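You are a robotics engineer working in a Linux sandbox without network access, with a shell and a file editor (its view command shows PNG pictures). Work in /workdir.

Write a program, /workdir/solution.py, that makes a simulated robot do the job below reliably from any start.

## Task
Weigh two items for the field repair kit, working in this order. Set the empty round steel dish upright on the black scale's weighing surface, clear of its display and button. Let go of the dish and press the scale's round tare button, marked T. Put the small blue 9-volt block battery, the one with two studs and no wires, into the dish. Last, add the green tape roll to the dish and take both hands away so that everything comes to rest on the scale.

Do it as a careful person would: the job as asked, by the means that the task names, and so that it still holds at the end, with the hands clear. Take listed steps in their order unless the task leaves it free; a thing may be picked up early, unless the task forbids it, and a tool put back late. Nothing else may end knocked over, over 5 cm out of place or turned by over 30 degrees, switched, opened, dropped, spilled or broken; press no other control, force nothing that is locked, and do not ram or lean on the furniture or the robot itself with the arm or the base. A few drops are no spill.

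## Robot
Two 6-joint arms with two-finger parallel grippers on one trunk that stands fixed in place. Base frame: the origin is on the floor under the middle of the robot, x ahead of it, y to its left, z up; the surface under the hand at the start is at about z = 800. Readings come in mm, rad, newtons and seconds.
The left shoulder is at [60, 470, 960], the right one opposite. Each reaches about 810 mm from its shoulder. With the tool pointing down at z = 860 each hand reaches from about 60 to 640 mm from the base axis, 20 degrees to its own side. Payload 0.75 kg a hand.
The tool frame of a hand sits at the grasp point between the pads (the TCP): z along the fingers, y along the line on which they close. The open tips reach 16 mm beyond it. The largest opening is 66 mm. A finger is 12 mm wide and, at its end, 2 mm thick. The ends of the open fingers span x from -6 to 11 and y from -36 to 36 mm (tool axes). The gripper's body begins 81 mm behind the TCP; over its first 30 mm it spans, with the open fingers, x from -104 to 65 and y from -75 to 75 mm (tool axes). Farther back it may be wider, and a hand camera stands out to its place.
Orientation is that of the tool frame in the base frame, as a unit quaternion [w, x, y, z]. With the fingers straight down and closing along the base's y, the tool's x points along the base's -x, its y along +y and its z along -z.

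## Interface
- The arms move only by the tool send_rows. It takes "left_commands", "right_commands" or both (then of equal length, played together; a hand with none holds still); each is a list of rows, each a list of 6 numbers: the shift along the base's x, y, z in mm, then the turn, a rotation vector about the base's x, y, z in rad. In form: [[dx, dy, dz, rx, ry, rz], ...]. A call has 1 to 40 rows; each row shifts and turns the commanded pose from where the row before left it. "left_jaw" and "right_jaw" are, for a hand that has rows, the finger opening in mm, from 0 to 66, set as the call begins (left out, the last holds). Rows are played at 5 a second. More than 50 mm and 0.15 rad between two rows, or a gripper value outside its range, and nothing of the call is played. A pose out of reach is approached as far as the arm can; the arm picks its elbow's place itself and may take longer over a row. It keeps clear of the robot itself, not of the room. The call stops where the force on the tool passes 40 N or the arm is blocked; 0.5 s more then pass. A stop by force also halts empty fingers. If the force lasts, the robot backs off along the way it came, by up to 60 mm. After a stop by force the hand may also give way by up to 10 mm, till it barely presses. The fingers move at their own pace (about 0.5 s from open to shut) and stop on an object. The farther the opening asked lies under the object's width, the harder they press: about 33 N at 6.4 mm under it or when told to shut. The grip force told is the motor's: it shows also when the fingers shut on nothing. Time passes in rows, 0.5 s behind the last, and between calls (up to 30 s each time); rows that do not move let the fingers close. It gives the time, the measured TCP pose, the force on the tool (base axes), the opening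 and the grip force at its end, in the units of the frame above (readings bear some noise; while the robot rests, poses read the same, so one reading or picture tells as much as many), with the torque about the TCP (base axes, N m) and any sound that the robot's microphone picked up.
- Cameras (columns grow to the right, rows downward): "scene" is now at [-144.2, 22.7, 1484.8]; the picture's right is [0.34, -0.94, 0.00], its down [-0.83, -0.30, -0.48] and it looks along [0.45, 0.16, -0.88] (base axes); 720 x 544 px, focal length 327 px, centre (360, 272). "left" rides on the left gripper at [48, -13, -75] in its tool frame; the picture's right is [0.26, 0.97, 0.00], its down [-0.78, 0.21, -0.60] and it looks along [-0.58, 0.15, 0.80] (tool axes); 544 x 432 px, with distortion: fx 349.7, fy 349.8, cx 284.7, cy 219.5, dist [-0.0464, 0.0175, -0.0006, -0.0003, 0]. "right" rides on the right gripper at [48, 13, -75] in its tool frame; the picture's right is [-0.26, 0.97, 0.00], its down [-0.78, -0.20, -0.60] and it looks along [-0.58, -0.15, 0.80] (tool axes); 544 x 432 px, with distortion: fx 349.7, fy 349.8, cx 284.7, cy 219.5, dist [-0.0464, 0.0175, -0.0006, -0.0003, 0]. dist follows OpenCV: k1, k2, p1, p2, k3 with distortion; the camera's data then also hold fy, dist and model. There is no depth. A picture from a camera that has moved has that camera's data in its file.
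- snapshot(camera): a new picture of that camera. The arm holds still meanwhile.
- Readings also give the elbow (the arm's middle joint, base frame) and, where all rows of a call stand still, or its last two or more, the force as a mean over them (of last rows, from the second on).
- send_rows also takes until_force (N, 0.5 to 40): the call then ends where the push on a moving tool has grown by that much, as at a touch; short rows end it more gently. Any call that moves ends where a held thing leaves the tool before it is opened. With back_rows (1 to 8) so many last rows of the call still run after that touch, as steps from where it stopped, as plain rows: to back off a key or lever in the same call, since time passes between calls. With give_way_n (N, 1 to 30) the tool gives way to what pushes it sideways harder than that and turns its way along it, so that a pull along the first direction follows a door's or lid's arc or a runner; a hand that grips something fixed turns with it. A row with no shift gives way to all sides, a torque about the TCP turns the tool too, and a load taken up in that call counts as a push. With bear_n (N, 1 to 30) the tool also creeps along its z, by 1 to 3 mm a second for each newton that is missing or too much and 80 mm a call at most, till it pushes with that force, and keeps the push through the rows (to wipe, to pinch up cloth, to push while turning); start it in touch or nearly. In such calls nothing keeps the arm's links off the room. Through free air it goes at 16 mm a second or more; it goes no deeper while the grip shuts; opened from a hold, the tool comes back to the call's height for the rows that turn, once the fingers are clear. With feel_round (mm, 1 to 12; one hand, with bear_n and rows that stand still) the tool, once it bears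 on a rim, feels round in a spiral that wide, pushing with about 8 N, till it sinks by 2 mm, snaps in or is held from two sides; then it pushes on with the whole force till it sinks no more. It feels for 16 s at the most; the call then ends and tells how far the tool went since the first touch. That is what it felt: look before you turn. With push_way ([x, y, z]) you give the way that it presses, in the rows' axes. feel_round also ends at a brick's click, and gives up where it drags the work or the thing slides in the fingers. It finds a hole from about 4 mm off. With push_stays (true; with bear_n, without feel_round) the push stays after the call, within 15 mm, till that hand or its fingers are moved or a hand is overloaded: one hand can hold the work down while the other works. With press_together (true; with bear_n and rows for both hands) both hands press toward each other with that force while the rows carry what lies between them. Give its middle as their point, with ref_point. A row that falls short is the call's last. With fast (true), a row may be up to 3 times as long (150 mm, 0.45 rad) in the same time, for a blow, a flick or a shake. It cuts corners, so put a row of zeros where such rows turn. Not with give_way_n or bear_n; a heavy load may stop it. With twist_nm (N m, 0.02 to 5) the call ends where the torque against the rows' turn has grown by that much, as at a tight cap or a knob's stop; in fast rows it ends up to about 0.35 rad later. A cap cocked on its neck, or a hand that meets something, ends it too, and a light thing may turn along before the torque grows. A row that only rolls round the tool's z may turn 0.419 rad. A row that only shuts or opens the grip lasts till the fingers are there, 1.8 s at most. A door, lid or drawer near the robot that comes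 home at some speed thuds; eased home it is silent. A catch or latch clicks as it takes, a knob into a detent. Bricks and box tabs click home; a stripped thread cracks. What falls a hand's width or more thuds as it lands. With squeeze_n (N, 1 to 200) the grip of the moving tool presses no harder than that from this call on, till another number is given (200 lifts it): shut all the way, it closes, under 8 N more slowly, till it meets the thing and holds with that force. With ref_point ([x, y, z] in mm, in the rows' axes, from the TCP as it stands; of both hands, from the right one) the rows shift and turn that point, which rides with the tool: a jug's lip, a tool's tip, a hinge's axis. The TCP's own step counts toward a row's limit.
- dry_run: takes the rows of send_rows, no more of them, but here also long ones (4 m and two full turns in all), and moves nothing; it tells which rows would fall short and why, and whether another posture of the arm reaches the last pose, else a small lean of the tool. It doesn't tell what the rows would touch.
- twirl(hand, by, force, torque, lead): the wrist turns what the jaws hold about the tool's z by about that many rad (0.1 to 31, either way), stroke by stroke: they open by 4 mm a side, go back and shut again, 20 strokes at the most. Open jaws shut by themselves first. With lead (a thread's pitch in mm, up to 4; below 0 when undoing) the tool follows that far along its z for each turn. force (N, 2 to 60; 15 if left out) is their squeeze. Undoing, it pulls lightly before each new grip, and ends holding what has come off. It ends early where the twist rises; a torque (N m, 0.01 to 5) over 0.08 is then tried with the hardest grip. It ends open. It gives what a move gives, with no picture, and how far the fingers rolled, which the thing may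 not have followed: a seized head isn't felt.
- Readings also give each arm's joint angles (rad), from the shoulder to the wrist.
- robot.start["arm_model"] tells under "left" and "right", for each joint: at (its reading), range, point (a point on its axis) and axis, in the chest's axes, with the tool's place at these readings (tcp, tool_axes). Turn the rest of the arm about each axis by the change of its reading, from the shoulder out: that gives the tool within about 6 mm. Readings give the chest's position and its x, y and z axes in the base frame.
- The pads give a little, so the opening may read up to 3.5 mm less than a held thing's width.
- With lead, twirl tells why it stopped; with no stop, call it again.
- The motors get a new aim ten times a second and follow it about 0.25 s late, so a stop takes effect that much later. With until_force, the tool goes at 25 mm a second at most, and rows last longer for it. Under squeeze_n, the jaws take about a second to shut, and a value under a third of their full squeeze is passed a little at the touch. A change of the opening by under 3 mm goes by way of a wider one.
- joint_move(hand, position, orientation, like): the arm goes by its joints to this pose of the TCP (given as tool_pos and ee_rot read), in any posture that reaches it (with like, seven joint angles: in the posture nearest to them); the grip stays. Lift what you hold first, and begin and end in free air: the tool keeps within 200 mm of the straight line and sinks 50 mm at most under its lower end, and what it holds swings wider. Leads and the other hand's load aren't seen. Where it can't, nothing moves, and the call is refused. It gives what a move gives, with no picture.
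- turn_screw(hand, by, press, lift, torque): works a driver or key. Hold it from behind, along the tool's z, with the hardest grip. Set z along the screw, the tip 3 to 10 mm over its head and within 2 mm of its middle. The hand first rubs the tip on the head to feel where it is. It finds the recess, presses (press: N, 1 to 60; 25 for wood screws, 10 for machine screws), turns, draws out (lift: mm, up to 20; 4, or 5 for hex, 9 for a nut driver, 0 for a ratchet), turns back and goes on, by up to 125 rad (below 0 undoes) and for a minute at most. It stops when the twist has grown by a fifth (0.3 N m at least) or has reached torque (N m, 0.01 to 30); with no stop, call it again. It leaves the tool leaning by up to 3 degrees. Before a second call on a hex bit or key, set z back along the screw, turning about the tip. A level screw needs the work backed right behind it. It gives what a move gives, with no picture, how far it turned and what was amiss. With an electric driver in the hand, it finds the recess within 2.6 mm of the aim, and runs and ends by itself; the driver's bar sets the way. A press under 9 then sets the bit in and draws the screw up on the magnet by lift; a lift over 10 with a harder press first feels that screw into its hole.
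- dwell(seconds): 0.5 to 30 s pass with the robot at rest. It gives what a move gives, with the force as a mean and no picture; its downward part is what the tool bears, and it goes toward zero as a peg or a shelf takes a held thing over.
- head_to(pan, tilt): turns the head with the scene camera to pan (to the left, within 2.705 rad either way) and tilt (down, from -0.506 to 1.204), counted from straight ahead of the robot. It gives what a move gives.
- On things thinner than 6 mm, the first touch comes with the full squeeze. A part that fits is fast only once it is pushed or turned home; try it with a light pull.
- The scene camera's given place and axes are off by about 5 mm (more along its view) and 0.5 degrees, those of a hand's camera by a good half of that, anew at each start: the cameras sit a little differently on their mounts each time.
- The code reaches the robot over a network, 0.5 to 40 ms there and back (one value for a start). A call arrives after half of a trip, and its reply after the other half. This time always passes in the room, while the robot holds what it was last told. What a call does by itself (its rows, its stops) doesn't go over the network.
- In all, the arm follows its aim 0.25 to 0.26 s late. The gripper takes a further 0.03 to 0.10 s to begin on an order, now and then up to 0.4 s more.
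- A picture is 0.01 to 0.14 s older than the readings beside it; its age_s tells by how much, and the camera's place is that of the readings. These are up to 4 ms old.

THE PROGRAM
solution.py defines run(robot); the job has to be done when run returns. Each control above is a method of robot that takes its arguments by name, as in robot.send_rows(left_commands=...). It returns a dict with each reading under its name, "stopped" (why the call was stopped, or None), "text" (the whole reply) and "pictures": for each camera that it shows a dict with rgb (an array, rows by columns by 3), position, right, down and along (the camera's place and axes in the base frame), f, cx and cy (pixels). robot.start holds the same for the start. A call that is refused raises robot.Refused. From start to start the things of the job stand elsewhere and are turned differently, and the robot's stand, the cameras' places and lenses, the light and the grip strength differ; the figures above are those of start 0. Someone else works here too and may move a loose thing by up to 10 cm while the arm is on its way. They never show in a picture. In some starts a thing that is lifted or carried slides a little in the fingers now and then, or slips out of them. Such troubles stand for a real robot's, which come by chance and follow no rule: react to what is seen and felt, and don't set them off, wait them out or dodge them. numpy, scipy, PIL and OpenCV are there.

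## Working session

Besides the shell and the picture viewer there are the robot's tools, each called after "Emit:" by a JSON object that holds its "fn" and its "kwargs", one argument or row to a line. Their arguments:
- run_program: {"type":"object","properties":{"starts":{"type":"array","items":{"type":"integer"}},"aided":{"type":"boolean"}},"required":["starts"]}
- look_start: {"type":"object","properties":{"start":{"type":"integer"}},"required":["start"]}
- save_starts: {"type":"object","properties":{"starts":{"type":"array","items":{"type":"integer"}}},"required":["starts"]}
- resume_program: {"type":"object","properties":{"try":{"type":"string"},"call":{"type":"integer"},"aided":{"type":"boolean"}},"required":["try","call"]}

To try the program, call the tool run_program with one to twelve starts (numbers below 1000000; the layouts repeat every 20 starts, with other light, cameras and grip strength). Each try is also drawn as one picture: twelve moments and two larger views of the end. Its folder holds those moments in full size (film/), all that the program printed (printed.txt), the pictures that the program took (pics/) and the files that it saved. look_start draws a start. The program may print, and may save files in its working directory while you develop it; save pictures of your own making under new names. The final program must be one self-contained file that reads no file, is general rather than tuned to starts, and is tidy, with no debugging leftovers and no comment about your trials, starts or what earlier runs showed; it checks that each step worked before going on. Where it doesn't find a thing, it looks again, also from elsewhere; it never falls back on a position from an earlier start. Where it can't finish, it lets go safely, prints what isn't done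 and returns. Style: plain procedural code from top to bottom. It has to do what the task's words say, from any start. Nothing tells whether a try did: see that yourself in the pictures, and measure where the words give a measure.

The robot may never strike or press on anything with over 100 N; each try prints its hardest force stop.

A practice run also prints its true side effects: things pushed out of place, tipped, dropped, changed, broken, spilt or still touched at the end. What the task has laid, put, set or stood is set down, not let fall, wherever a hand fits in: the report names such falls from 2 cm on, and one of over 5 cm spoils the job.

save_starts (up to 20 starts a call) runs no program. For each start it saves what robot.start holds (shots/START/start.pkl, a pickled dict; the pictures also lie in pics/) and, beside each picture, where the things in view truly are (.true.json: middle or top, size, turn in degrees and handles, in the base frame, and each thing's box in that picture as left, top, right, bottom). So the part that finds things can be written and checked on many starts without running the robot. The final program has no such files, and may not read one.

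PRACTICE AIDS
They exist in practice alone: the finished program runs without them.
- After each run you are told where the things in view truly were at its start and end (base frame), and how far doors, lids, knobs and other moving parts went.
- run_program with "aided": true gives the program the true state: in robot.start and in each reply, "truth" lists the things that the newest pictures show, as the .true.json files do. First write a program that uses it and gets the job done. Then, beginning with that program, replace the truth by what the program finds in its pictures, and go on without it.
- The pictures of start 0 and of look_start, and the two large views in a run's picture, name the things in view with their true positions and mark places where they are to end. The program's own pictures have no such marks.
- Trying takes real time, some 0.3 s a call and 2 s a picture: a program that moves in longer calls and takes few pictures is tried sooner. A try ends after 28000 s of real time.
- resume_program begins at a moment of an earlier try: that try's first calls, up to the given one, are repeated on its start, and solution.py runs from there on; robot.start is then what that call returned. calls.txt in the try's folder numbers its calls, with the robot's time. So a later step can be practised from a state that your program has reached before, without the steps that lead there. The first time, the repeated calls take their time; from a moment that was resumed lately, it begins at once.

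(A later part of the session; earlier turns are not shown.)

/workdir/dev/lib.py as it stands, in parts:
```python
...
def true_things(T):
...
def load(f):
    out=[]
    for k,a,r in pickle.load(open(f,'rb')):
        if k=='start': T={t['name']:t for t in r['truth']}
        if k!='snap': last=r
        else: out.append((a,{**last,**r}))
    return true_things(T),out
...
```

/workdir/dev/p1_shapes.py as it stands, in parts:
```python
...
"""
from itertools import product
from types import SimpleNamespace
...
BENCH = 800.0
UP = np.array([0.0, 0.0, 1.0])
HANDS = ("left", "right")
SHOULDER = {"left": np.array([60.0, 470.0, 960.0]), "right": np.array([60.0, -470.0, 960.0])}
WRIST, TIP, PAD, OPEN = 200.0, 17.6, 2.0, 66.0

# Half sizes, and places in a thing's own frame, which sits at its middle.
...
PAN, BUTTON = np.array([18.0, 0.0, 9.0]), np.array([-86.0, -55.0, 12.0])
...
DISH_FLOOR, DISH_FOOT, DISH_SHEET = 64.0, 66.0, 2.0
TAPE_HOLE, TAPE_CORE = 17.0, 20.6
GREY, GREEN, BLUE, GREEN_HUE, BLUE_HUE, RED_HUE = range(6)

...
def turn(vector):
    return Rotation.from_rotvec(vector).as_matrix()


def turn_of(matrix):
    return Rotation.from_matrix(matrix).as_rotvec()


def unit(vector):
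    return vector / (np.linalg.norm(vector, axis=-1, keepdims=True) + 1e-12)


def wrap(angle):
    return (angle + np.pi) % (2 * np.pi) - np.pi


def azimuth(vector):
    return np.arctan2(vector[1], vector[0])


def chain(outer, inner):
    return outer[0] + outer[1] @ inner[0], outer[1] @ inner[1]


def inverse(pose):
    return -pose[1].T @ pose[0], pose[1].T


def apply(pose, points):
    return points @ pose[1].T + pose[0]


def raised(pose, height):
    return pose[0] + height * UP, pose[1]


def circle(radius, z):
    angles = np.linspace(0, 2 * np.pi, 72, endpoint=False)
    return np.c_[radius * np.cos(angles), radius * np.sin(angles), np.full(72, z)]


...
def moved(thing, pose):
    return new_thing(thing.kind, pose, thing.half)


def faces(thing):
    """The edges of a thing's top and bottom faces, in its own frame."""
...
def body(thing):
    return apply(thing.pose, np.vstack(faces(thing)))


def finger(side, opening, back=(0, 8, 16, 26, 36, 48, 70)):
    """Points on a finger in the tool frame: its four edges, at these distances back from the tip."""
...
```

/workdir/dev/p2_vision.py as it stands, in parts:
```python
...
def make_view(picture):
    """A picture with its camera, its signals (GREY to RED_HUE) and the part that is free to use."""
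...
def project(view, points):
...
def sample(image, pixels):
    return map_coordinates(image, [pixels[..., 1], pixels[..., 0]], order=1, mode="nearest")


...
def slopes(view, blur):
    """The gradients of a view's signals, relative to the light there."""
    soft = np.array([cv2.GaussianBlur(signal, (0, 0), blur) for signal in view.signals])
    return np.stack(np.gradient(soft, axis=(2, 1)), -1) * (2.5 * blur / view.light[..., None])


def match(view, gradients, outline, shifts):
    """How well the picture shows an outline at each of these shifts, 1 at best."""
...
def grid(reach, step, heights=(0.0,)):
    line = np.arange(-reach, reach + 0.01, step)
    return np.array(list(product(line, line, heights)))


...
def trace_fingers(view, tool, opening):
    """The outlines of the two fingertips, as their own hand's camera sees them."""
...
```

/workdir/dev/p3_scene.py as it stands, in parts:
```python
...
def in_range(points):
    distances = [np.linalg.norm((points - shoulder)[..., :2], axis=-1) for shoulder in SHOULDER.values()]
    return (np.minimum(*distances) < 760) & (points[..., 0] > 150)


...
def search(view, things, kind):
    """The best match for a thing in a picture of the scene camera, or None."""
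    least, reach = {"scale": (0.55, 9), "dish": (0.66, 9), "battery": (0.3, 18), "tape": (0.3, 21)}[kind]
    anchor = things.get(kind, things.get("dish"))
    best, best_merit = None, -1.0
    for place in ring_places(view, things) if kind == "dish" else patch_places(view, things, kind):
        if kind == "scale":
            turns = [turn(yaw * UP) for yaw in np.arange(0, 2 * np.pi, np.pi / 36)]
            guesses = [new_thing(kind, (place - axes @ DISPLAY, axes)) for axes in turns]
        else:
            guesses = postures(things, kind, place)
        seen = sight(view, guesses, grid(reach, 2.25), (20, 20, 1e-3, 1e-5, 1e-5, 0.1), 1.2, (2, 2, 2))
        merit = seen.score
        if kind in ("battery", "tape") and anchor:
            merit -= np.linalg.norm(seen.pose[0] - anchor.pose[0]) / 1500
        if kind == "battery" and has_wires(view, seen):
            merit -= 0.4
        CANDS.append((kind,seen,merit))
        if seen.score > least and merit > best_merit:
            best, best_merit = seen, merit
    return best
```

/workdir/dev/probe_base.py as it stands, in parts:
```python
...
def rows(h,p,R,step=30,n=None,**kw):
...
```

View /tmp/a.png

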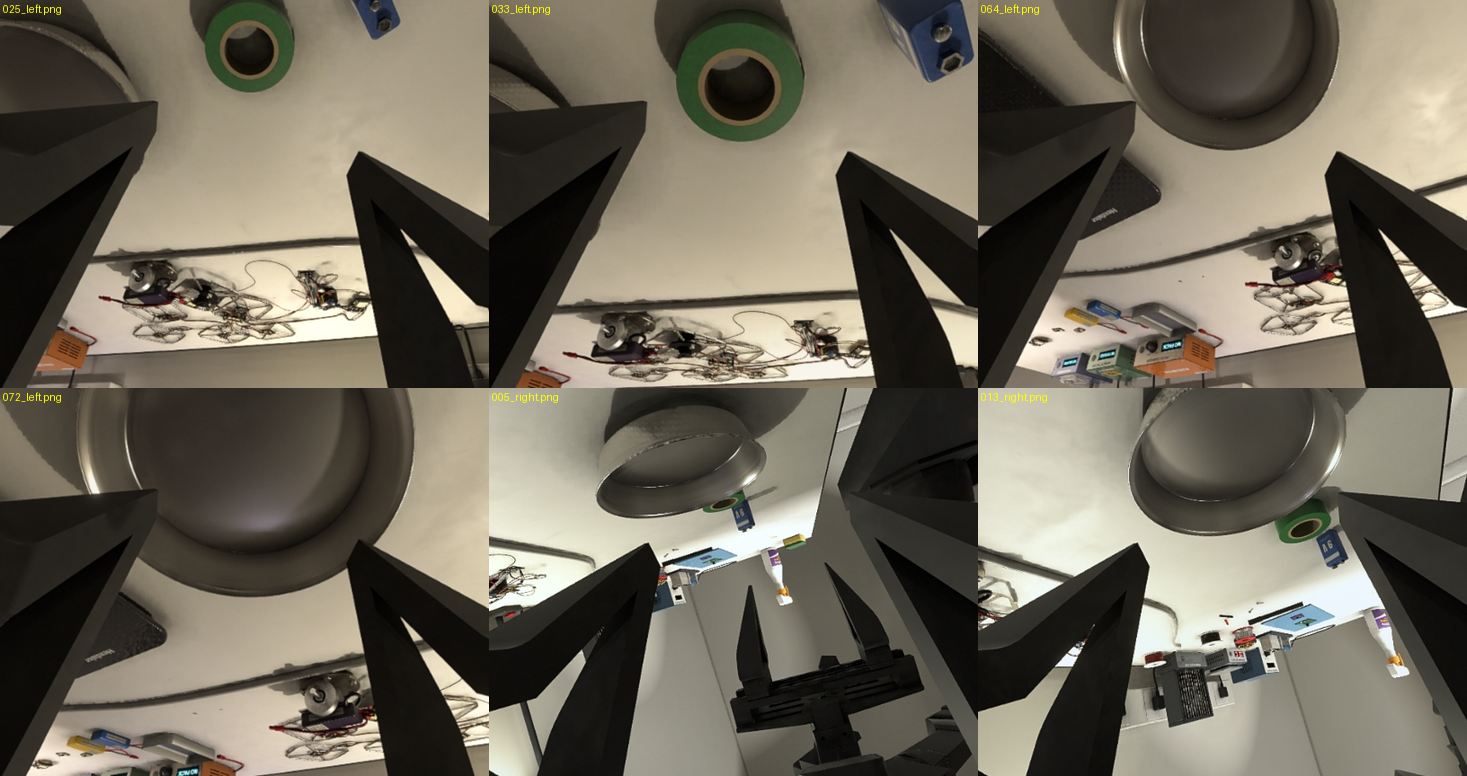

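```bash
cd /workdir; cat > dev/p4_motion.py <<'E'
# ---------------------------------------------------------------- moving the arms

class Trouble(Exception):
    """A step did not go as it should."""


def wrist_offset(hand, pose):
    return pose[0] - WRIST * pose[1][:, 2] - SHOULDER[hand]


def attitude(hand, pose):
    """How a tool pose leans from straight down, and how far it is rolled from the arm's heading."""
    lean = unit(np.cross(-UP, pose[1][:, 2])) * np.arccos(np.clip(-pose[1][2, 2], -1, 1))
    yaw = azimuth((turn(-lean) @ pose[1] @ DOWN)[:, 0])
    return lean, wrap(yaw - azimuth(wrist_offset(hand, pose)))


def tool_at(hand, place, lean=np.zeros(3), roll=0.0):
    leaning = turn(lean)
    heading = azimuth(place + WRIST * leaning[:, 2] - SHOULDER[hand])
    return place, leaning @ turn((heading + roll) * UP) @ DOWN


def read_pose(job, hand):
    w, x, y, z = job.reading[hand + "_ee_rot"]
    return np.array(job.reading[hand + "_tool_pos"], float), Rotation.from_quat([x, y, z, w]).as_matrix()


def arm_plane(hand, pose):
    return turn(azimuth(wrist_offset(hand, pose)) * UP)


def corrected(job, hand, pose, way=1):
    """The true pose for a pose of the motors; with way -1, the other way round."""
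    arm = job.arms[hand]
    return pose[0] + way * arm.shift, turn(way * arm_plane(hand, pose) @ arm.twist) @ pose[1]


def tool_pose(job, hand):
    return corrected(job, hand, read_pose(job, hand))


def jaw_width(job, hand):
    return job.reading[hand + "_gripper_width"]


def send(job, hand, rows, **options):
    """Play rows on one hand. Anything that stops them, but an awaited touch, is trouble."""
    for first in range(0, len(rows), 40):
        job.reading = job.robot.send_rows(**{hand + "_commands": rows[first:first + 40]}, **options)
        if job.reading["stopped"] and "until_force" not in options:
            raise Trouble(job.reading["stopped"])


def set_jaw(job, hand, opening, **options):
    send(job, hand, [[0.0] * 6] * 4, **{hand + "_jaw": float(opening)}, **options)


def rows_to(job, hand, goal, pace):
    """The rows from the tool's pose to a goal, with the wrist rolling the way that it can."""
    start, goal = read_pose(job, hand), corrected(job, hand, goal, -1)
    (lean, roll), (last_lean, last_roll) = attitude(hand, start), attitude(hand, goal)
    sweep = abs(last_roll - roll) + np.linalg.norm(turn_of(goal[1] @ start[1].T)) / 2
    count = int(max(np.linalg.norm(goal[0] - start[0]) / pace, sweep / min(pace / 130, 0.12))) + 1
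    poses = [tool_at(hand, start[0] + share * (goal[0] - start[0]),
                     lean + share * (last_lean - lean), roll + share * (last_roll - roll))
             for share in np.linspace(0, 1, count + 1)]
    return [np.r_[new[0] - old[0], turn_of(new[1] @ old[1].T)].tolist() for old, new in zip(poses, poses[1:])]


def miss(job, hand, goal):
    tool = tool_pose(job, hand)
    return max(np.linalg.norm(goal[0] - tool[0]), 60 * np.linalg.norm(turn_of(goal[1] @ tool[1].T)))


def move(job, hand, goal, slack=6.0, pace=None):
    """Go straight to a pose, then make up for the joints' friction till within `slack` of it."""
    pace = pace or (16 if job.arms[hand].held else 36)
    for attempt in range(5):
        left_over = miss(job, hand, goal)
        if left_over < slack:
            return
        if left_over > 32 and attempt > 0:
            raise Trouble(f"the {hand} arm is held up")
        send(job, hand, rows_to(job, hand, goal, pace))


def touch_down(job, hand, depth, force):
    """Go down slowly by `depth` at most, till something pushes back with this force."""
    count = int(depth / 2.5) + 1
    send(job, hand, [[0.0, 0.0, -depth / count, 0.0, 0.0, 0.0]] * count, until_force=force)


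def rise(job, hand, height):
    tool = tool_pose(job, hand)
    if tool[0][2] < height:
        move(job, hand, within_reach(job, hand, raised(tool, height - tool[0][2])), slack=8)


def within_reach(job, hand, pose, pivot=None):
    """The pose, leaned about the pivot (or the TCP) no more than it takes for the arm to reach it."""
    pivot = pose[0] if pivot is None else pivot
    for _ in range(40):
        offset = wrist_offset(hand, corrected(job, hand, pose, -1))
        if np.linalg.norm(offset) < REACH + 8:
            break
        lean = turn(0.02 * unit(np.cross(offset, UP)))
        pose = pivot + lean @ (pose[0] - pivot), lean @ pose[1]
    return pose


def park(job, hand, spot=PARKING[0]):
    """Take an empty hand up and out to its own side, clear of the work and of the head's view."""
    rise(job, hand, TRAVEL)
    move(job, hand, tool_at(hand, spot * [1, np.sign(SHOULDER[hand][1]), 1]), slack=30)


def travel(job, hand, goal):
    """Take an empty hand to a pose by way of a height that is clear of all things."""
    park(job, HANDS[hand == "left"])
    if np.linalg.norm((goal[0] - tool_pose(job, hand)[0])[:2]) > 5:
        rise(job, hand, TRAVEL)
        if goal[0][2] < TRAVEL:
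            move(job, hand, within_reach(job, hand, raised(goal, TRAVEL - goal[0][2])), slack=15)
    move(job, hand, goal, slack=10)


E
cat > dev/p5_plan.py <<'E'
# ---------------------------------------------------------------- planning

def gaps(thing, points):
    """How far points are from a thing; for the dish, from its wall."""
    local = np.abs(apply(inverse(thing.pose), points))
    radius, half = np.linalg.norm(local[..., :2], axis=-1), thing.half
    if thing.kind == "dish":
        height = (points - thing.pose[0]) @ thing.pose[1][:, 2]
        wall = np.interp(height, DISH_WALL[1], DISH_WALL[0])
        excess = np.stack([np.abs(radius - wall) - 2, local[..., 2] - half[2]], -1)
    elif thing.kind == "tape":
        excess = np.stack([radius - half[0], local[..., 2] - half[2]], -1)
    else:
        excess = local - half
    return np.linalg.norm(np.maximum(excess, 0), axis=-1) + np.minimum(excess.max(-1), 0)


def gripper(hand, opening):
    """Points on the fingers, their rail, the camera and the gripper's body, in the tool frame."""
    def plate(xs, ys, z):
        return np.array(list(product(np.linspace(*xs), np.linspace(*ys), [z])))

    camera = 13 if hand == "right" else -13
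    return np.vstack([finger(side, opening, np.arange(0, 71, 7)).reshape(-1, 3) for side in (-1, 1)]
                     + [plate((-25, 25, 3), (-75, 75, 9), -70), plate((-104, 65, 9), (-75, 75, 8), -81),
                        plate((36, 62, 3), (camera - 14, camera + 14, 3), -64)])


def room(points, obstacles):
    return min([gaps(thing, points).min() for thing in obstacles] + [99.0])


def crowding(points, obstacles):
    """A cost for points that come near to obstacles."""
    gap = room(points, obstacles)
    return np.inf if gap < 2 else (max(18 - gap, 0) / 6) ** 2


def strain(job, hand, tool):
    """A cost for a stretched arm and a rolled wrist, at a tool pose and a little above it."""
    offset = wrist_offset(hand, corrected(job, hand, raised(tool, 40), -1))
    reach, roll = np.linalg.norm(offset), attitude(hand, tool)[1]
    if reach > REACH or np.linalg.norm(offset[:2]) < 150 or abs(roll) > 2.6:
        return np.inf
    return (max(reach - 530, 0) / 40) ** 2 + 0.3 * roll ** 2


def grips(thing):
    """The ways to hold a thing: the tool's pose in the thing's frame, the width held and the opening."""
    half = thing.half
    if thing.kind == "dish":
        holds = [([0, -DISH_PINCH, half[2] - 24], turn([DISH_FLARE, 0, 0]), 3.0, 40.0)]
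    elif thing.kind == "tape":
        width = half[0] - TAPE_HOLE
        holds = [([0, width / 2 - half[0], 3.5 - half[2]], np.eye(3), width, 36.0)]
    else:
        tips = [0, 0, max(half[2] - 26, 3.5 - half[2])]
        holds = [(tips, turn(yaw * UP), width, width + 32)
                 for yaw, width in ((0, 2 * half[1]), (np.pi / 2, 2 * half[0])) if width < 30]
    ways = []
    for (tips, axes, width, opening), side, tilt in product(holds, (0, np.pi), np.radians(range(-30, 31, 6))):
        axes = axes @ turn(side * UP) @ turn([0, tilt, 0]) @ DOWN
        lowest = np.array([np.clip(2.7 - 50 * tilt, -2.15, 7.5), 0, 0])
        place = tips - axes @ [2.7, 0, TIP] - min(axes[2] @ (lowest - [2.7, 0, 0]), 0) * UP
        ways.append(SimpleNamespace(pose=(place, axes), width=width, opening=opening,
                                    cost=(tilt / 0.25) ** 2 + width / 30))
    return ways


def spun(pose, count):
    """A pose turned about its own z, all the way round in equal steps."""
    return [(pose[0], pose[1] @ turn(yaw * UP)) for yaw in np.arange(count) * 2 * np.pi / count]


def others(job, kind):
    return [thing for name, thing in job.things.items() if name != kind]


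def cheapest(job, hand, grip, spots, opening, obstacles):
    """Of these (cost, pose) spots of a gripped thing, the one that suits the hand best."""
    points, best = gripper(hand, opening), (np.inf, None)
    for cost, pose in spots:
        if cost < best[0]:
            tool = chain(pose, grip.pose)
            cost += strain(job, hand, tool)
            if cost < best[0]:
                cost += crowding(apply(tool, points), obstacles)
            if cost < best[0]:
                best = cost, pose
    return best


def plan(job, hands, kind, spots):
    """The hand, the grip and the turn of a thing that suit best to take it to one of the spots."""
    thing, best = job.things[kind], SimpleNamespace(cost=np.inf)
    sources = [(0.0, pose) for pose in spun(thing.pose, 2 if kind == "battery" else 24)]
    for hand, grip in product(hands, sorted(grips(thing), key=lambda way: way.cost)):
        if grip.cost < best.cost:
            cost, source = cheapest(job, hand, grip, sources, grip.opening, others(job, kind))
            cost += grip.cost
            if cost < best.cost:
                cost += cheapest(job, hand, grip, spots, grip.width + LET_GO, others(job, kind))[0]
            if cost < best.cost:
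                best = SimpleNamespace(cost=cost, hand=hand, grip=grip, tool=chain(source, grip.pose))
    return best


def standing(thing, foot, cost):
    """The spots of a thing that stands on this point, turned every way."""
    return [(cost, pose) for pose in spun((foot + thing.half[2] * UP, np.eye(3)), 24)]


def final_spots(job, kind):
    """Where a thing may end: the dish amid the pan, the battery to one side of it, the tape beside that."""
    thing, dish = job.things[kind], job.things["dish"]
    if kind == "dish":
        return standing(thing, apply(job.things["scale"].pose, PAN), 0.0)
    floor = dish.pose[0] + (DISH_SHEET - dish.half[2]) * UP
    inside = [other for other in others(job, kind) if other.kind != "scale" and in_dish(job, other.kind)]
    spots = []
    for foot in floor + np.vstack([circle(radius, 0)[::6] for radius in SEATS[kind]]):
        for _, pose in standing(thing, foot, 0.0)[::1 if kind == "battery" else 24]:
            cost = crowding(body(moved(thing, pose))[::3], inside + [dish])
            spots += [(cost, pose)] if kind == "battery" else standing(thing, foot, cost)
    return sorted(spots, key=lambda spot: spot[0])


def relay_spots(job, kind):
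    """The free places on the bench that both hands reach most easily."""
    feet = grid(600, 20, [BENCH])
    feet = feet[in_range(feet)]
    stretch = np.max([np.linalg.norm(feet - shoulder, axis=1) for shoulder in SHOULDER.values()], axis=0)
    thing, spots = job.things[kind], []
    for foot in feet[np.argsort(stretch)]:
        patch = foot + np.vstack([circle(radius, 0) for radius in (0.1, 0.4, 0.7, 1)]) * (thing.half[0] + 22)
        if room(patch + 15 * UP, others(job, kind)) > 15 and is_bare(job.scene, patch):
            spots += standing(thing, foot, len(spots) / 100)
            if len(spots) > 100:
                break
    return spots


def in_dish(job, kind):
    return np.linalg.norm((job.things[kind].pose[0] - job.things["dish"].pose[0])[:2]) < DISH_FOOT


E
python3 - <<'E'
import re
p='/workdir/dev/p1_shapes.py'
s=open(p).read()
s=s.replace('''WRIST, TIP, PAD, OPEN = 200.0, 17.6, 2.0, 66.0
''','''DOWN = np.diag([-1.0, 1.0, -1.0])
WRIST, REACH = 200.0, 588.0
TIP, PAD, OPEN, LET_GO = 17.6, 2.0, 66.0, 14.0
TRAVEL = 915.0
PARKING = np.array([[300.0, 560.0, 1030.0], [430.0, 330.0, 1080.0]])
''')
s=s.replace('''TAPE_HOLE, TAPE_CORE = 17.0, 20.6
''','''DISH_WALL = (59.0, 67.0, 72.0), (-19.0, -12.0, 21.0)
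DISH_PINCH, DISH_FLARE = 68.5, 0.12
TAPE_HOLE, TAPE_CORE = 17.0, 20.6
SEATS = {"battery": (38,), "tape": (0.1, 10, 20)}
''')
open(p,'w').write(s)
p='/workdir/dev/p3_scene.py'
s=open(p).read()
s=s.replace("        CANDS.append((kind,seen,merit))\n","")
s=s.rstrip('\n')+'''


def is_bare(view, points):
    """Whether the picture shows plain, pale bench at these points."""
    pixels = project(view, points)
    grey = sample(view.signals[GREY], pixels)
    colour = max(sample(view.signals[hue] / view.light, pixels).max() for hue in (GREEN_HUE, BLUE_HUE, RED_HUE))
    return (sample(view.free, pixels).min() > 0.5 and colour < 0.5
            and grey.min() > 0.4 * max(grey.max(), np.percentile(view.signals[GREY], 85)))


'''
open(p,'w').write(s)
E
cat > dev/t_plan.py <<'E'
exec(open('/workdir/dev/lib.py').read())
import time
def desc(p):
    if not np.isfinite(p.cost): return 'NONE'
    l,r=attitude(p.hand,p.tool)
    return f'{p.hand[0]} c{p.cost:.1f} t{np.degrees(np.linalg.norm(l)):.0f} r{np.degrees(r):.0f}'
for i in (range(20) if len(sys.argv)<2 else map(int,sys.argv[1:])):
    st=pickle.load(open(f'shots/{i}/start.pkl','rb')); T=true_things(json.load(open(f'shots/{i}/pics/000_scene.true.json'))['things'])
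    job=SimpleNamespace(things=T,scene=make_view(st['pictures']['scene']),arms={h:SimpleNamespace(shift=np.zeros(3),twist=np.zeros(3)) for h in HANDS})
    o=f'{i:2d} {T["scale"].pose[0][:2]}'; t0=time.time()
    for k in ('dish','battery','tape'):
        sp=final_spots(job,k); p=plan(job,HANDS,k,sp); o+=f' | {k[:2]} {desc(p)}'
        if p.cost>9:
            rs=relay_spots(job,k); p=plan(job,HANDS,k,rs); o+=f' -> {desc(p)}'
            c,pose=cheapest(job,p.hand,p.grip,rs,p.grip.width+LET_GO,others(job,k)); T[k]=moved(T[k],pose)
            p=plan(job,HANDS,k,sp); o+=f' {pose[0][:2]} {desc(p)}'
        if np.isfinite(p.cost):
            c,pose=cheapest(job,p.hand,p.grip,sp,p.grip.width+LET_GO,others(job,k)); T[k]=moved(T[k],pose)
            tool=chain(pose,p.grip.pose); o+=f' r{np.degrees(attitude(p.hand,tool)[1]):.0f} g{room(apply(tool,gripper(p.hand,p.grip.width+LET_GO)),others(job,k)):.0f}'
    print(o,'%.1fs'%(time.time()-t0),flush=True)
E
timeout 550 python3 dev/t_plan.py
```

```text
 0 [ 380. -100.] | di l c2.4 t14 r-2 r59 g17 | ba l c10.7 t18 r-61 -> l c1.7 t0 r39 [400. 120.] r c9.4 t30 r-18 r14 g20 | ta l c17.3 t30 r1 -> l c3.8 t18 r1 [540.  60.] l c17.3 t30 r-3 r2 g2 13.9s
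 1 [ 380. -150.] | di r c0.3 t7 r-35 r-2 g17 | ba NONE -> l c0.8 t0 r-50 [320.  40.] r c4.4 t12 r-35 r-14 g15 | ta NONE -> l c3.2 t18 r2 [500.  20.] r c13.0 t24 r11 r-35 g6 13.8s
 2 [ 430. -150.] | di r c5.1 t25 r46 r-5 g17 | ba NONE -> l c1.1 t6 r-59 [320.   0.] r c4.2 t12 r-34 r-10 g15 | ta NONE -> l c0.5 t0 r-2 [320.  20.] r c7.6 t6 r-15 r-7 g6 14.2sTraceback (most recent call last):
  File "/workdir/dev/t_plan.py", line 15, in <module>
    c,pose=cheapest(job,p.hand,p.grip,rs,p.grip.width+LET_GO,others(job,k)); T[k]=moved(T[k],pose)
                        ^^^^^^
AttributeError: 'types.SimpleNamespace' object has no attribute 'hand'
```

```bash
cd /workdir; python3 - <<'E'
p='/workdir/dev/p1_shapes.py'
s=open(p).read()
s=s.replace("np.arctan2(vector[1], vector[0])","np.arctan2(vector[..., 1], vector[..., 0])")
s=s.replace('''def wrap(angle):''','''def yawed(angle):
    return turn(np.multiply.outer(angle, UP))


def wrap(angle):''')
s=s.replace('''SEATS = {"battery": (38,), "tape": (0.1, 10, 20)}''','''SEATS = {"battery": (38,), "tape": (12, 21)}''')
open(p,'w').write(s)
p='/workdir/dev/p4_motion.py'
s=open(p).read()
s=s.replace("pose[0] - WRIST * pose[1][:, 2] - SHOULDER[hand]","pose[0] - WRIST * pose[1][..., 2] - SHOULDER[hand]")
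s=s.replace('''    lean = unit(np.cross(-UP, pose[1][:, 2])) * np.arccos(np.clip(-pose[1][2, 2], -1, 1))
    yaw = azimuth((turn(-lean) @ pose[1] @ DOWN)[:, 0])''','''    along = pose[1][..., 2]
    lean = unit(np.cross(along, UP)) * np.arccos(np.clip(-along[..., 2:], -1, 1))
    yaw = azimuth((turn(-lean) @ pose[1] @ DOWN)[..., 0])''')
s=s.replace("turn(azimuth(wrist_offset(hand, pose)) * UP)","yawed(azimuth(wrist_offset(hand, pose)))")
s=s.replace("turn((heading + roll) * UP)","yawed(heading + roll)")
open(p,'w').write(s)
E
cat > dev/p5_plan.py <<'E'
# ---------------------------------------------------------------- planning

def gaps(thing, points):
    """How far points are from a thing; for the dish, from its wall."""
    x, y, z = np.moveaxis(apply(inverse(thing.pose), points), -1, 0)
    half = thing.half
    if thing.kind == "dish":
        sideways = np.abs(np.hypot(x, y) - np.interp(z, DISH_WALL[1], DISH_WALL[0])) - 2
    elif thing.kind == "tape":
        sideways = np.hypot(x, y) - half[0]
    else:
        sideways = np.maximum(np.abs(x) - half[0], np.abs(y) - half[1])
    return np.maximum(sideways, np.abs(z) - half[2])


def room(points, obstacles):
    """The least gap between a set of points (or each of several sets) and the obstacles."""
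    return np.min([gaps(thing, points).min(-1) for thing in obstacles] + [np.full(points.shape[:-2], 99.0)], 0)


def crowding(poses, points, obstacles):
    """A cost for each of these poses of a body, by how near it comes to the obstacles."""
    gap = room(points @ np.swapaxes(poses[1], 1, 2) + poses[0][:, None], obstacles)
    return np.where(gap < 1, np.inf, (np.maximum(16 - gap, 0) / 5) ** 2)


def gripper(hand, opening):
    """Points on the fingers, their rail, the camera and the gripper's body, in the tool frame."""
    def plate(xs, ys, z):
        return np.array(list(product(np.linspace(*xs), np.linspace(*ys), [z])))

    camera = 13 if hand == "right" else -13
    return np.vstack([finger(side, opening, np.arange(0, 71, 7)).reshape(-1, 3) for side in (-1, 1)]
                     + [plate((-25, 25, 3), (-75, 75, 9), -70), plate((-104, 65, 9), (-75, 75, 8), -81),
                        plate((36, 62, 3), (camera - 14, camera + 14, 3), -64)])


def strain(job, hand, tools):
    """A cost for each of these tool poses, by how far the arm stretches and the wrist rolls above it."""
    offset = wrist_offset(hand, corrected(job, hand, raised(tools, 40), -1))
    reach, roll = np.linalg.norm(offset, axis=1), attitude(hand, tools)[1]
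    possible = (reach < REACH) & (np.linalg.norm(offset[:, :2], axis=1) > 150) & (np.abs(roll) < 2.6)
    return np.where(possible, (np.maximum(reach - 540, 0) / 40) ** 2 + 0.3 * roll ** 2, np.inf)


def grips(thing):
    """The ways to hold a thing: the tool's pose in the thing's frame, the width held and the opening."""
    half = thing.half
    if thing.kind == "dish":
        holds = [([0, -DISH_PINCH, half[2] - 24], turn([DISH_FLARE, 0, 0]), 3.0, 40.0)]
    elif thing.kind == "tape":
        width = half[0] - TAPE_HOLE
        holds = [([0, width / 2 - half[0], 3.5 - half[2]], np.eye(3), width, 36.0)]
    else:
        tips = [0, 0, max(half[2] - 26, 3.5 - half[2])]
        holds = [(tips, yawed(yaw), width, width + 32)
                 for yaw, width in ((0, 2 * half[1]), (np.pi / 2, 2 * half[0])) if width < 30]
    ways = []
    for (tips, axes, width, opening), side, tilt in product(holds, (0, np.pi), np.radians(range(-30, 31, 6))):
        axes = axes @ yawed(side) @ turn([0, tilt, 0]) @ DOWN
        place = tips - axes @ [2.7, 0, TIP] + 4.8 * abs(tilt) * UP
        ways.append(SimpleNamespace(pose=(place, axes), width=width, opening=opening,
                                    cost=(tilt / 0.25) ** 2 + width / 30))
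    return sorted(ways, key=lambda way: way.cost)


def spots_at(places, axes=np.eye(3), count=24):
    """Poses for a thing at these places, turned about its own z in equal steps, each with a cost."""
    turns = axes @ yawed(np.arange(count) * 2 * np.pi / count)
    return SimpleNamespace(poses=(np.repeat(places, count, 0), np.tile(turns, (len(places), 1, 1))),
                           costs=np.zeros(len(places) * count))


def others(job, kind):
    return [thing for name, thing in job.things.items() if name != kind]


def in_dish(job, thing):
    return thing.kind in SEATS and np.linalg.norm((thing.pose[0] - job.things["dish"].pose[0])[:2]) < DISH_FOOT


def final_spots(job, kind):
    """Where a thing may end: the dish amid the pan, the others round the middle of the dish's floor."""
    thing, dish = job.things[kind], job.things["dish"]
    if kind == "dish":
        return spots_at([apply(job.things["scale"].pose, PAN) + thing.half[2] * UP])
    height = DISH_SHEET - dish.half[2] + thing.half[2]
    spots = spots_at(dish.pose[0] + np.vstack([circle(radius, height)[::6] for radius in SEATS[kind]]))
    inside = [other for other in others(job, kind) if in_dish(job, other)]
    spots.costs += crowding(spots.poses, np.vstack(faces(thing))[::2], inside)
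    return spots


def relay_spots(job, kind):
    """The free places on the bench that both hands reach most easily."""
    feet = grid(600, 20, [BENCH])
    feet = feet[in_range(feet)]
    stretch = np.max([np.linalg.norm(feet - shoulder, axis=1) for shoulder in SHOULDER.values()], axis=0)
    thing = job.things[kind]
    patch = np.vstack([circle(share * (thing.half[0] + 25), 0) for share in (0.1, 0.4, 0.7, 1)])
    free = (foot for foot in feet[np.argsort(stretch)]
            if room(foot + patch + 15 * UP, others(job, kind)) > 12 and is_bare(job.scene, foot + patch))
    return spots_at(np.reshape(list(islice(free, 2)), (-1, 3)) + thing.half[2] * UP)


def cheapest(job, hand, kind, grip, opening, spots, limit=np.inf):
    """The cost and the pose of the spot that suits the hand best, with a thing in this grip."""
    tools = chain(spots.poses, grip)
    costs = spots.costs + strain(job, hand, tools)
    fair = costs < limit
    if not fair.any():
        return np.inf, None
    costs[fair] += crowding((tools[0][fair], tools[1][fair]), gripper(hand, opening), others(job, kind))
    best = np.where(fair, costs, np.inf).argmin()
    return costs[best], (spots.poses[0][best], spots.poses[1][best])


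def plan(job, hands, kind, spots):
    """The hand, the grip and the tool's pose that suit best to take a thing to one of the spots."""
    thing, best = job.things[kind], SimpleNamespace(cost=np.inf)
    sources = spots_at([thing.pose[0]], thing.pose[1], 2 if kind == "battery" else 24)
    for grip, hand in product(grips(thing), hands):
        limit = best.cost - grip.cost
        taking, source = cheapest(job, hand, kind, grip.pose, grip.opening, sources, limit)
        if taking < limit:
            leaving, _ = cheapest(job, hand, kind, grip.pose, grip.width + LET_GO, spots, limit - taking)
            if taking + leaving < limit:
                best = SimpleNamespace(cost=grip.cost + taking + leaving, hand=hand, grip=grip,
                                       tool=chain(source, grip.pose))
    return best


E
sed -i 's/from itertools import product/from itertools import islice, product/' dev/p1_shapes.py
cat > dev/t_plan.py <<'E'
exec(open('/workdir/dev/lib.py').read())
import time
def is_bare(v,p): return p[:,0].min()>215 and p[:,0].max()<560
def desc(p):
    if not np.isfinite(p.cost): return 'NONE'
    l,r=attitude(p.hand,p.tool)
    return f'{p.hand[0]} c{p.cost:.1f} t{np.degrees(np.linalg.norm(l)):.0f} r{np.degrees(r):.0f}'
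for i in (range(20) if len(sys.argv)<2 else map(int,sys.argv[1:])):
    st=pickle.load(open(f'shots/{i}/start.pkl','rb')); T=true_things(json.load(open(f'shots/{i}/pics/000_scene.true.json'))['things'])
    job=SimpleNamespace(things=T,scene=None,arms={h:SimpleNamespace(shift=np.zeros(3),twist=np.zeros(3)) for h in HANDS})
    o=f'{i:2d} {T["scale"].pose[0][:2]}'; t0=time.time()
    for k in ('dish','battery','tape'):
        sp=final_spots(job,k); p=plan(job,HANDS,k,sp); o+=f' | {k[:2]} {desc(p)}'
        if p.cost>8:
            rs=relay_spots(job,k); p=plan(job,HANDS,k,rs); o+=f' -> {desc(p)}'
            c,pose=cheapest(job,p.hand,k,p.grip.pose,p.grip.width+LET_GO,rs); T[k]=moved(T[k],pose)
            p=plan(job,HANDS,k,sp); o+=f' {pose[0][:2]} {desc(p)}'
        if np.isfinite(p.cost):
            c,pose=cheapest(job,p.hand,k,p.grip.pose,p.grip.width+LET_GO,sp); T[k]=moved(T[k],pose)
            tool=chain(pose,p.grip.pose); o+=f' r{np.degrees(attitude(p.hand,tool)[1]):.0f} g{room(apply(tool,gripper(p.hand,p.grip.width+LET_GO)),others(job,k)):.0f}'
    print(o,'%.1fs'%(time.time()-t0),flush=True)
E
timeout 550 python3 dev/t_plan.py
```

```text
 0 [ 380. -100.] | di l c1.9 t9 r-2 r74 g17 | ba l c7.3 t18 r47 r-1 g6 | ta l c10.7 t30 r-9 -> l c0.5 t0 r1 [300.  60.] r c5.5 t6 r23 r28 g6 0.4s
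 1 [ 380. -150.] | di r c0.2 t7 r-35 r-2 g17 | ba l c14.0 t30 r-65 -> l c0.8 t0 r-50 [280.   0.] r c1.1 t6 r53 r-14 g15 | ta NONE -> l c0.5 t0 r1 [300.  20.] r c5.0 t0 r24 r-1 g6 0.5s
 2 [ 430. -150.] | di r c4.4 t25 r46 r-5 g17 | ba NONE -> l c0.9 t0 r-56 [280.   0.] r c1.1 t6 r53 r-10 g15 | ta NONE -> l c0.5 t0 r-2 [280.  20.] r c4.9 t0 r7 r3 g6 0.5s
 3 [380. -50.] | di l c0.6 t7 r-6 r-58 g17 | ba l c3.1 t6 r41 r-3 g10 | ta l c7.7 t18 r6 r-18 g6 0.2s
 4 [ 380. -150.] | di r c0.3 t7 r42 r5 g17 | ba l c14.1 t30 r71 -> l c0.9 t0 r56 [280.   0.] r c1.1 t6 r53 r-14 g15 | ta NONE -> l c0.5 t0 r5 [300.  20.] r c5.0 t0 r24 r-1 g6 0.5s
 5 [ 380. -150.] | di r c0.2 t7 r37 r5 g17 | ba l c14.5 t30 r99 -> l c0.9 t0 r-11 [280.   0.] r c1.0 t6 r-33 r-14 g15 | ta NONE -> l c0.5 t0 r-0 [300.  20.] r c5.0 t0 r24 r-1 g6 0.5s
 6 [430. -50.] | di l c1.2 t9 r-1 r67 g17 | ba l c5.3 t12 r52 r-8 g8 | ta l c9.5 t24 r7 -> l c0.5 t0 r-3 [280. 120.] r c7.0 t18 r20 r14 g6 0.4s
 7 [ 380. -100.] | di r c1.1 t9 r57 r2 g17 | ba r c5.9 t30 r-20 r-2 g16 | ta l c10.1 t24 r6 -> l c0.5 t0 r-3 [300.  60.] r c5.8 t6 r-35 r15 g6 0.4s
 8 [ 380. -100.] | di l c1.9 t9 r6 r74 g17 | ba l c7.3 t18 r50 r-1 g6 | ta l c10.7 t30 r-3 -> l c0.5 t0 r-2 [280.  60.] r c5.3 t6 r21 r28 g6 0.4s
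 9 [380. -50.] | di l c0.6 t7 r5 r-58 g17 | ba l c3.4 t6 r74 r-3 g10 | ta l c7.7 t18 r-2 r-18 g6 0.2s
10 [ 380. -100.] | di r c0.9 t9 r61 r2 g17 | ba l c7.1 t18 r-29 r-1 g6 | ta l c10.7 t30 r-8 -> l c0.5 t0 r4 [300.  60.] r c5.5 t6 r23 r28 g6 0.4s
11 [ 380. -100.] | di r c1.4 t9 r65 r2 g17 | ba l c7.1 t18 r-12 r-1 g6 | ta l c10.7 t30 r6 -> l c0.5 t0 r4 [280.  60.] r c5.3 t6 r21 r28 g6 0.5s
12 [ 380. -100.] | di r c1.2 t9 r68 r2 g17 | ba l c7.9 t18 r94 r-1 g6 | ta l c10.7 t30 r-1 -> l c0.5 t0 r-1 [280.  60.] r c5.3 t6 r21 r28 g6 0.5s
13 [ 380. -200.] | di r c0.1 t7 r0 r4 g17 | ba NONE -> l c0.6 t0 r5 [280.   0.] r c1.1 t6 r53 r-9 g15 | ta r c10.7 t30 r12 -> l c0.6 t6 r3 [300.   0.] r c4.9 t0 r-6 r4 g6 0.5s
14 [ 380. -100.] | di l c1.9 t9 r7 r74 g17 | ba l c8.1 t18 r104 -> l c0.9 t0 r-0 [280.  40.] r c1.6 t12 r-39 r13 g14 | ta l c18.3 t30 r6 -> l c0.5 t0 r-4 [280.  60.] r c5.3 t6 r21 r-21 g6 0.6s
15 [380. -50.] | di l c0.6 t7 r-4 r-58 g17 | ba l c3.4 t6 r69 r-3 g10 | ta l c7.7 t18 r-7 r-18 g6 0.2s
16 [430. -50.] | di l c1.2 t9 r-4 r-65 g17 | ba l c5.5 t12 r68 r-8 g8 | ta l c9.5 t24 r6 -> l c0.5 t0 r-5 [280. 120.] r c7.0 t18 r20 r14 g6 0.4s
17 [380. -50.] | di l c0.6 t7 r-1 r-58 g17 | ba l c3.3 t6 r59 r-3 g10 | ta l c7.7 t18 r2 r-18 g6 0.2s
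18 [ 380. -150.] | di r c0.4 t7 r-46 r-2 g17 | ba l c13.9 t30 r55 -> l c0.7 t0 r36 [280.   0.] r c1.1 t6 r53 r-14 g15 | ta NONE -> l c0.5 t0 r-5 [300.  20.] r c5.0 t0 r24 r-1 g6 0.5s
19 [ 430. -100.] | di l c3.9 t25 r-9 r41 g17 | ba l c11.0 t24 r-85 -> l c0.9 t0 r16 [260.  20.] r c1.1 t0 r-38 r-15 g13 | ta NONE -> l c0.5 t0 r0 [300.  60.] r c5.5 t6 r23 r15 g6 0.5s
```

```bash
cd /workdir; python3 - <<'E'
p='/workdir/dev/p5_plan.py'
s=open(p).read()
s=s.replace('''    costs[fair] += crowding((tools[0][fair], tools[1][fair]), gripper(hand, opening), others(job, kind))
''','''    foot = spots.poses[0][0, 2] - job.things[kind].half[2]
    obstacles = [thing for thing in others(job, kind) if thing.pose[0][2] + thing.half[2] > foot + 8]
    costs[fair] += crowding((tools[0][fair], tools[1][fair]), gripper(hand, opening), obstacles)
''')
open(p,'w').write(s)
E
sed -i 's/if p.cost>8/if p.cost>5/; s/others(job,k)):.0f/[t for t in others(job,k) if t.kind!="scale" or k=="dish"]):.0f/' dev/t_plan.py
sed -i "s/t.kind!=\"scale\" or k==\"dish\"/t is not T[\"scale\"]/" dev/t_plan.py
timeout 550 python3 dev/t_plan.py
cat > dev/t_fing.py <<'E'
exec(open('/workdir/dev/lib.py').read())
ims=[]
for i in range(20):
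    st=pickle.load(open(f'shots/{i}/start.pkl','rb')); job=SimpleNamespace(reading=st); o=f'{i:2d}'
    for h in HANDS:
        v=make_view(st['pictures'][h]); tool=read_pose(job,h); w=st[h+'_gripper_width']
        m=chain(inverse(tool),v.pose); v.pose=m; I=(np.zeros(3),np.eye(3))
        sh=grid(8,1,np.arange(-8,8.1,2)); sc=match(v,slopes(v,2.5),trace_fingers(v,I,w),sh)
        f=fit(v,lambda p:trace_fingers(v,p,w),I,(4,4,4,1e-5,1e-5,1e-5),sh[sc.argmax()],(6,4,3,2))
        o+=f' | {h} {m[0]} s{sc.max():.2f} {f.pose[0]} q{f.quality:.2f}'
    print(o)
E
python3 dev/t_fing.py
```

```text
 0 [ 380. -100.] | di l c1.9 t9 r-2 r74 g99 | ba l c7.3 t18 r47 -> l c0.7 t0 r39 [280.  40.] r c1.7 t12 r57 r13 g14 | ta l c18.3 t30 r1 -> l c0.5 t0 r1 [300.  60.] r c2.1 t6 r82 r-19 g14 0.6s
 1 [ 380. -150.] | di r c0.2 t7 r-35 r-2 g99 | ba l c14.0 t30 r-65 -> l c0.8 t0 r-50 [280.   0.] r c1.1 t6 r53 r-14 g15 | ta NONE -> l c0.5 t0 r1 [300.  20.] r c1.5 t6 r-7 r0 g13 0.4s
 2 [ 430. -150.] | di r c4.4 t25 r46 r-5 g99 | ba NONE -> l c0.9 t0 r-56 [280.   0.] r c1.1 t6 r53 r-10 g15 | ta NONE -> l c0.5 t0 r-2 [280.  20.] r c1.5 t6 r7 r4 g13 0.4s
 3 [380. -50.] | di l c0.6 t7 r-6 r-58 g99 | ba l c3.1 t6 r41 r-3 g10 | ta l c5.3 t18 r-3 -> l c0.5 t0 r5 [280. 120.] r c5.3 t18 r20 r27 g9 0.3s
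 4 [ 380. -150.] | di r c0.3 t7 r42 r5 g99 | ba l c14.1 t30 r71 -> l c0.9 t0 r56 [280.   0.] r c1.1 t6 r53 r-14 g15 | ta NONE -> l c0.5 t0 r5 [300.  20.] r c1.5 t6 r-7 r0 g13 0.4s
 5 [ 380. -150.] | di r c0.2 t7 r37 r5 g99 | ba l c14.5 t30 r99 -> l c0.9 t0 r-11 [280.   0.] r c1.0 t6 r-33 r-14 g15 | ta NONE -> l c0.5 t0 r-0 [300.  20.] r c1.5 t6 r-7 r0 g13 0.4s
 6 [430. -50.] | di l c1.2 t9 r-1 r67 g79 | ba l c5.3 t12 r52 -> l c0.8 t0 r47 [260.  20.] r c1.4 t0 r52 r14 g13 | ta l c6.5 t18 r-3 -> l c0.5 t0 r-3 [280. 120.] r c4.7 t18 r-8 r-17 g9 0.5s
 7 [ 380. -100.] | di r c1.1 t9 r57 r2 g99 | ba r c5.9 t30 r-20 -> l c0.9 t0 r22 [280.  40.] r c1.6 t12 r-39 r13 g14 | ta l c18.3 t30 r-4 -> l c0.5 t0 r-3 [300.  60.] r c2.1 t6 r82 r-19 g14 0.5s
 8 [ 380. -100.] | di l c1.9 t9 r6 r74 g99 | ba l c7.3 t18 r50 -> l c0.7 t0 r43 [280.  40.] r c1.7 t12 r57 r13 g14 | ta l c18.3 t30 r9 -> l c0.5 t0 r-2 [280.  60.] r c1.9 t6 r80 r-19 g14 0.5s
 9 [380. -50.] | di l c0.6 t7 r5 r-58 g99 | ba l c3.4 t6 r74 r-3 g10 | ta l c5.3 t18 r6 -> l c0.5 t0 r-2 [280. 120.] r c5.3 t18 r20 r27 g9 0.4s
10 [ 380. -100.] | di r c0.9 t9 r61 r2 g99 | ba l c7.1 t18 r-29 -> l c0.6 t0 r-24 [280.  40.] r c1.7 t12 r57 r13 g14 | ta l c18.3 t30 r6 -> l c0.5 t0 r4 [300.  60.] r c2.1 t6 r82 r-19 g14 0.6s
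11 [ 380. -100.] | di r c1.4 t9 r65 r2 g99 | ba l c7.1 t18 r-12 -> l c0.6 t0 r-10 [280.  40.] r c1.7 t12 r57 r13 g14 | ta l c18.3 t30 r-6 -> l c0.5 t0 r4 [280.  60.] r c1.9 t6 r80 r-19 g14 0.5s
12 [ 380. -100.] | di r c1.2 t9 r68 r2 g99 | ba l c7.9 t18 r94 -> l c0.9 t0 r-9 [280.  40.] r c1.6 t12 r-39 r13 g14 | ta l c18.3 t30 r8 -> l c0.5 t0 r-1 [280.  60.] r c1.9 t6 r80 r-19 g14 0.6s
13 [ 380. -200.] | di r c0.1 t7 r0 r4 g99 | ba NONE -> l c0.6 t0 r5 [280.   0.] r c1.1 t6 r53 r-9 g15 | ta r c9.9 t30 r12 -> l c0.6 t6 r3 [300.   0.] r c1.5 t6 r-6 r5 g13 0.4s
14 [ 380. -100.] | di l c1.9 t9 r7 r74 g99 | ba l c8.1 t18 r104 -> l c0.9 t0 r-0 [280.  40.] r c1.6 t12 r-39 r13 g14 | ta l c18.3 t30 r6 -> l c0.5 t0 r-4 [280.  60.] r c1.9 t6 r80 r-19 g14 0.5s
15 [380. -50.] | di l c0.6 t7 r-4 r-58 g99 | ba l c3.4 t6 r69 r-3 g10 | ta l c5.3 t18 r3 -> l c0.5 t0 r2 [280. 120.] r c5.3 t18 r20 r27 g9 0.3s
16 [430. -50.] | di l c1.2 t9 r-4 r-65 g99 | ba l c5.5 t12 r68 -> l c0.9 t0 r59 [260.  20.] r c1.4 t0 r52 r14 g13 | ta l c6.5 t18 r-5 -> l c0.5 t0 r-5 [280. 120.] r c4.7 t18 r-8 r-17 g9 0.4s
17 [380. -50.] | di l c0.6 t7 r-1 r-58 g99 | ba l c3.3 t6 r59 r-3 g10 | ta l c5.3 t18 r-8 -> l c0.5 t0 r2 [280. 120.] r c5.3 t18 r20 r27 g9 0.3s
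18 [ 380. -150.] | di r c0.4 t7 r-46 r-2 g99 | ba l c13.9 t30 r55 -> l c0.7 t0 r36 [280.   0.] r c1.1 t6 r53 r-14 g15 | ta NONE -> l c0.5 t0 r-5 [300.  20.] r c1.5 t6 r-7 r0 g13 0.4s
19 [ 430. -100.] | di l c3.9 t25 r-9 r41 g63 | ba l c11.0 t24 r-85 -> l c0.9 t0 r16 [260.  20.] r c1.1 t0 r-38 r-15 g13 | ta NONE -> l c0.5 t0 r0 [300.  60.] r c1.9 t6 r23 r0 g13 0.4s
 0 | left [ 48.6 -12.8 -74.6] s0.91 [1.3 0.1 0.7] q0.99 | right [ 48.7  12.2 -74.4] s0.90 [-0.2  0.7  1.4] q1.00
 1 | left [ 47.8 -12.7 -74.8] s0.94 [ 1.7 -2.2 -2.4] q1.00 | right [ 48.3  14.2 -74.3] s0.64 [ 1.3  3.7 -1.6] q0.80
 2 | left [ 48.2 -13.  -74.7] s0.92 [-0.7  1.7  1.5] q0.95 | right [ 47.6  11.8 -74.2] s0.90 [-0.3  0.2  6. ] q1.00
 3 | left [ 47.8 -12.8 -74.6] s0.91 [ 1.2 -1.3 -3.7] q0.99 | right [ 48.7  13.9 -74.6] s0.78 [ 0.1 -0.7 -4.1] q0.97
 4 | left [ 48.5 -12.8 -74.6] s0.94 [-4.3 -0.7  1.4] q1.00 | right [ 48.7  11.9 -74.5] s0.74 [-0.8 -2.  -0.4] q0.78
 5 | left [ 48.2 -12.6 -74.5] s0.92 [ 2.2 -1.2 -0.7] q1.00 | right [ 49.   13.2 -74.6] s0.89 [ 4.5 -1.7  0.9] q1.00
 6 | left [ 48.1 -12.3 -74.5] s0.87 [-4.7  4.3  3.5] q1.00 | right [ 49.6  12.6 -74.3] s0.92 [-1.3 -0.  -3.1] q1.00
 7 | left [ 48.5 -12.6 -74.5] s0.78 [2.  2.2 0.2] q0.88 | right [ 49.1  11.5 -74.4] s0.71 [ 4.9 -0.2 -6.7] q0.80
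 8 | left [ 48.2 -12.6 -74.6] s0.81 [ 0.8 -1.8 -4.3] q0.92 | right [ 48.8  11.7 -74.4] s0.80 [-0.3 -1.9 -0.2] q0.89
 9 | left [ 48.2 -13.  -74.4] s0.90 [-0.6  2.6 -2.4] q0.99 | right [ 47.9  14.1 -74.4] s0.89 [0.3 5.1 2.1] q0.99
10 | left [ 48.1 -12.7 -74.6] s0.93 [ 0.9 -2.3 -2.6] q1.00 | right [ 49.7  13.2 -74.2] s0.57 [ 3.  -1.3 -9.8] q0.59
11 | left [ 48.1 -12.3 -74.9] s0.91 [-2.4 -2.   1.1] q0.99 | right [ 49.   13.5 -74.1] s0.72 [ 4.2 -0.1  0.4] q0.81
12 | left [ 48.3 -12.8 -74.7] s0.94 [ 2.6 -0.1 -2.8] q1.00 | right [ 48.   11.4 -74.4] s0.72 [ 2.2 -0.1  0. ] q0.86
13 | left [ 48.2 -12.8 -74.8] s0.94 [-4.1 -0.6 -0.1] q1.00 | right [ 48.3  11.4 -74.4] s0.79 [-3.3 -0.9  3. ] q0.88
14 | left [ 48.1 -13.5 -74.6] s0.91 [-1.6 -0.5  1.6] q1.00 | right [ 47.   12.5 -74.2] s0.83 [-3.  -1.4  2.9] q0.98
15 | left [ 48.6 -12.7 -74.5] s0.90 [-5.2  1.9  3.2] q0.96 | right [ 49.1  11.8 -74.3] s0.90 [ 2.1 -0.3  3.8] q1.00
16 | left [ 48.5 -12.8 -74.6] s0.89 [-1.4 -1.9 -1.8] q0.98 | right [ 48.4  12.  -74.5] s0.91 [2.5 0.3 1.5] q1.00
17 | left [ 48.2 -12.5 -74.7] s0.90 [-3.   1.3 -1.8] q0.92 | right [ 49.5  12.8 -74.5] s0.91 [-2.2 -1.8  4. ] q1.00
18 | left [ 48.6 -12.7 -74.4] s0.90 [ 1.8  1.4 -1.7] q0.99 | right [ 47.7  12.2 -74.3] s0.90 [-0.2  0.3 -0. ] q1.00
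19 | left [ 47.8 -12.8 -74.5] s0.85 [-2.8 -1.3 -0.3] q0.97 | right [ 48.2  14.3 -74.5] s0.81 [ 5.4  1.6 -1.3] q0.99
```

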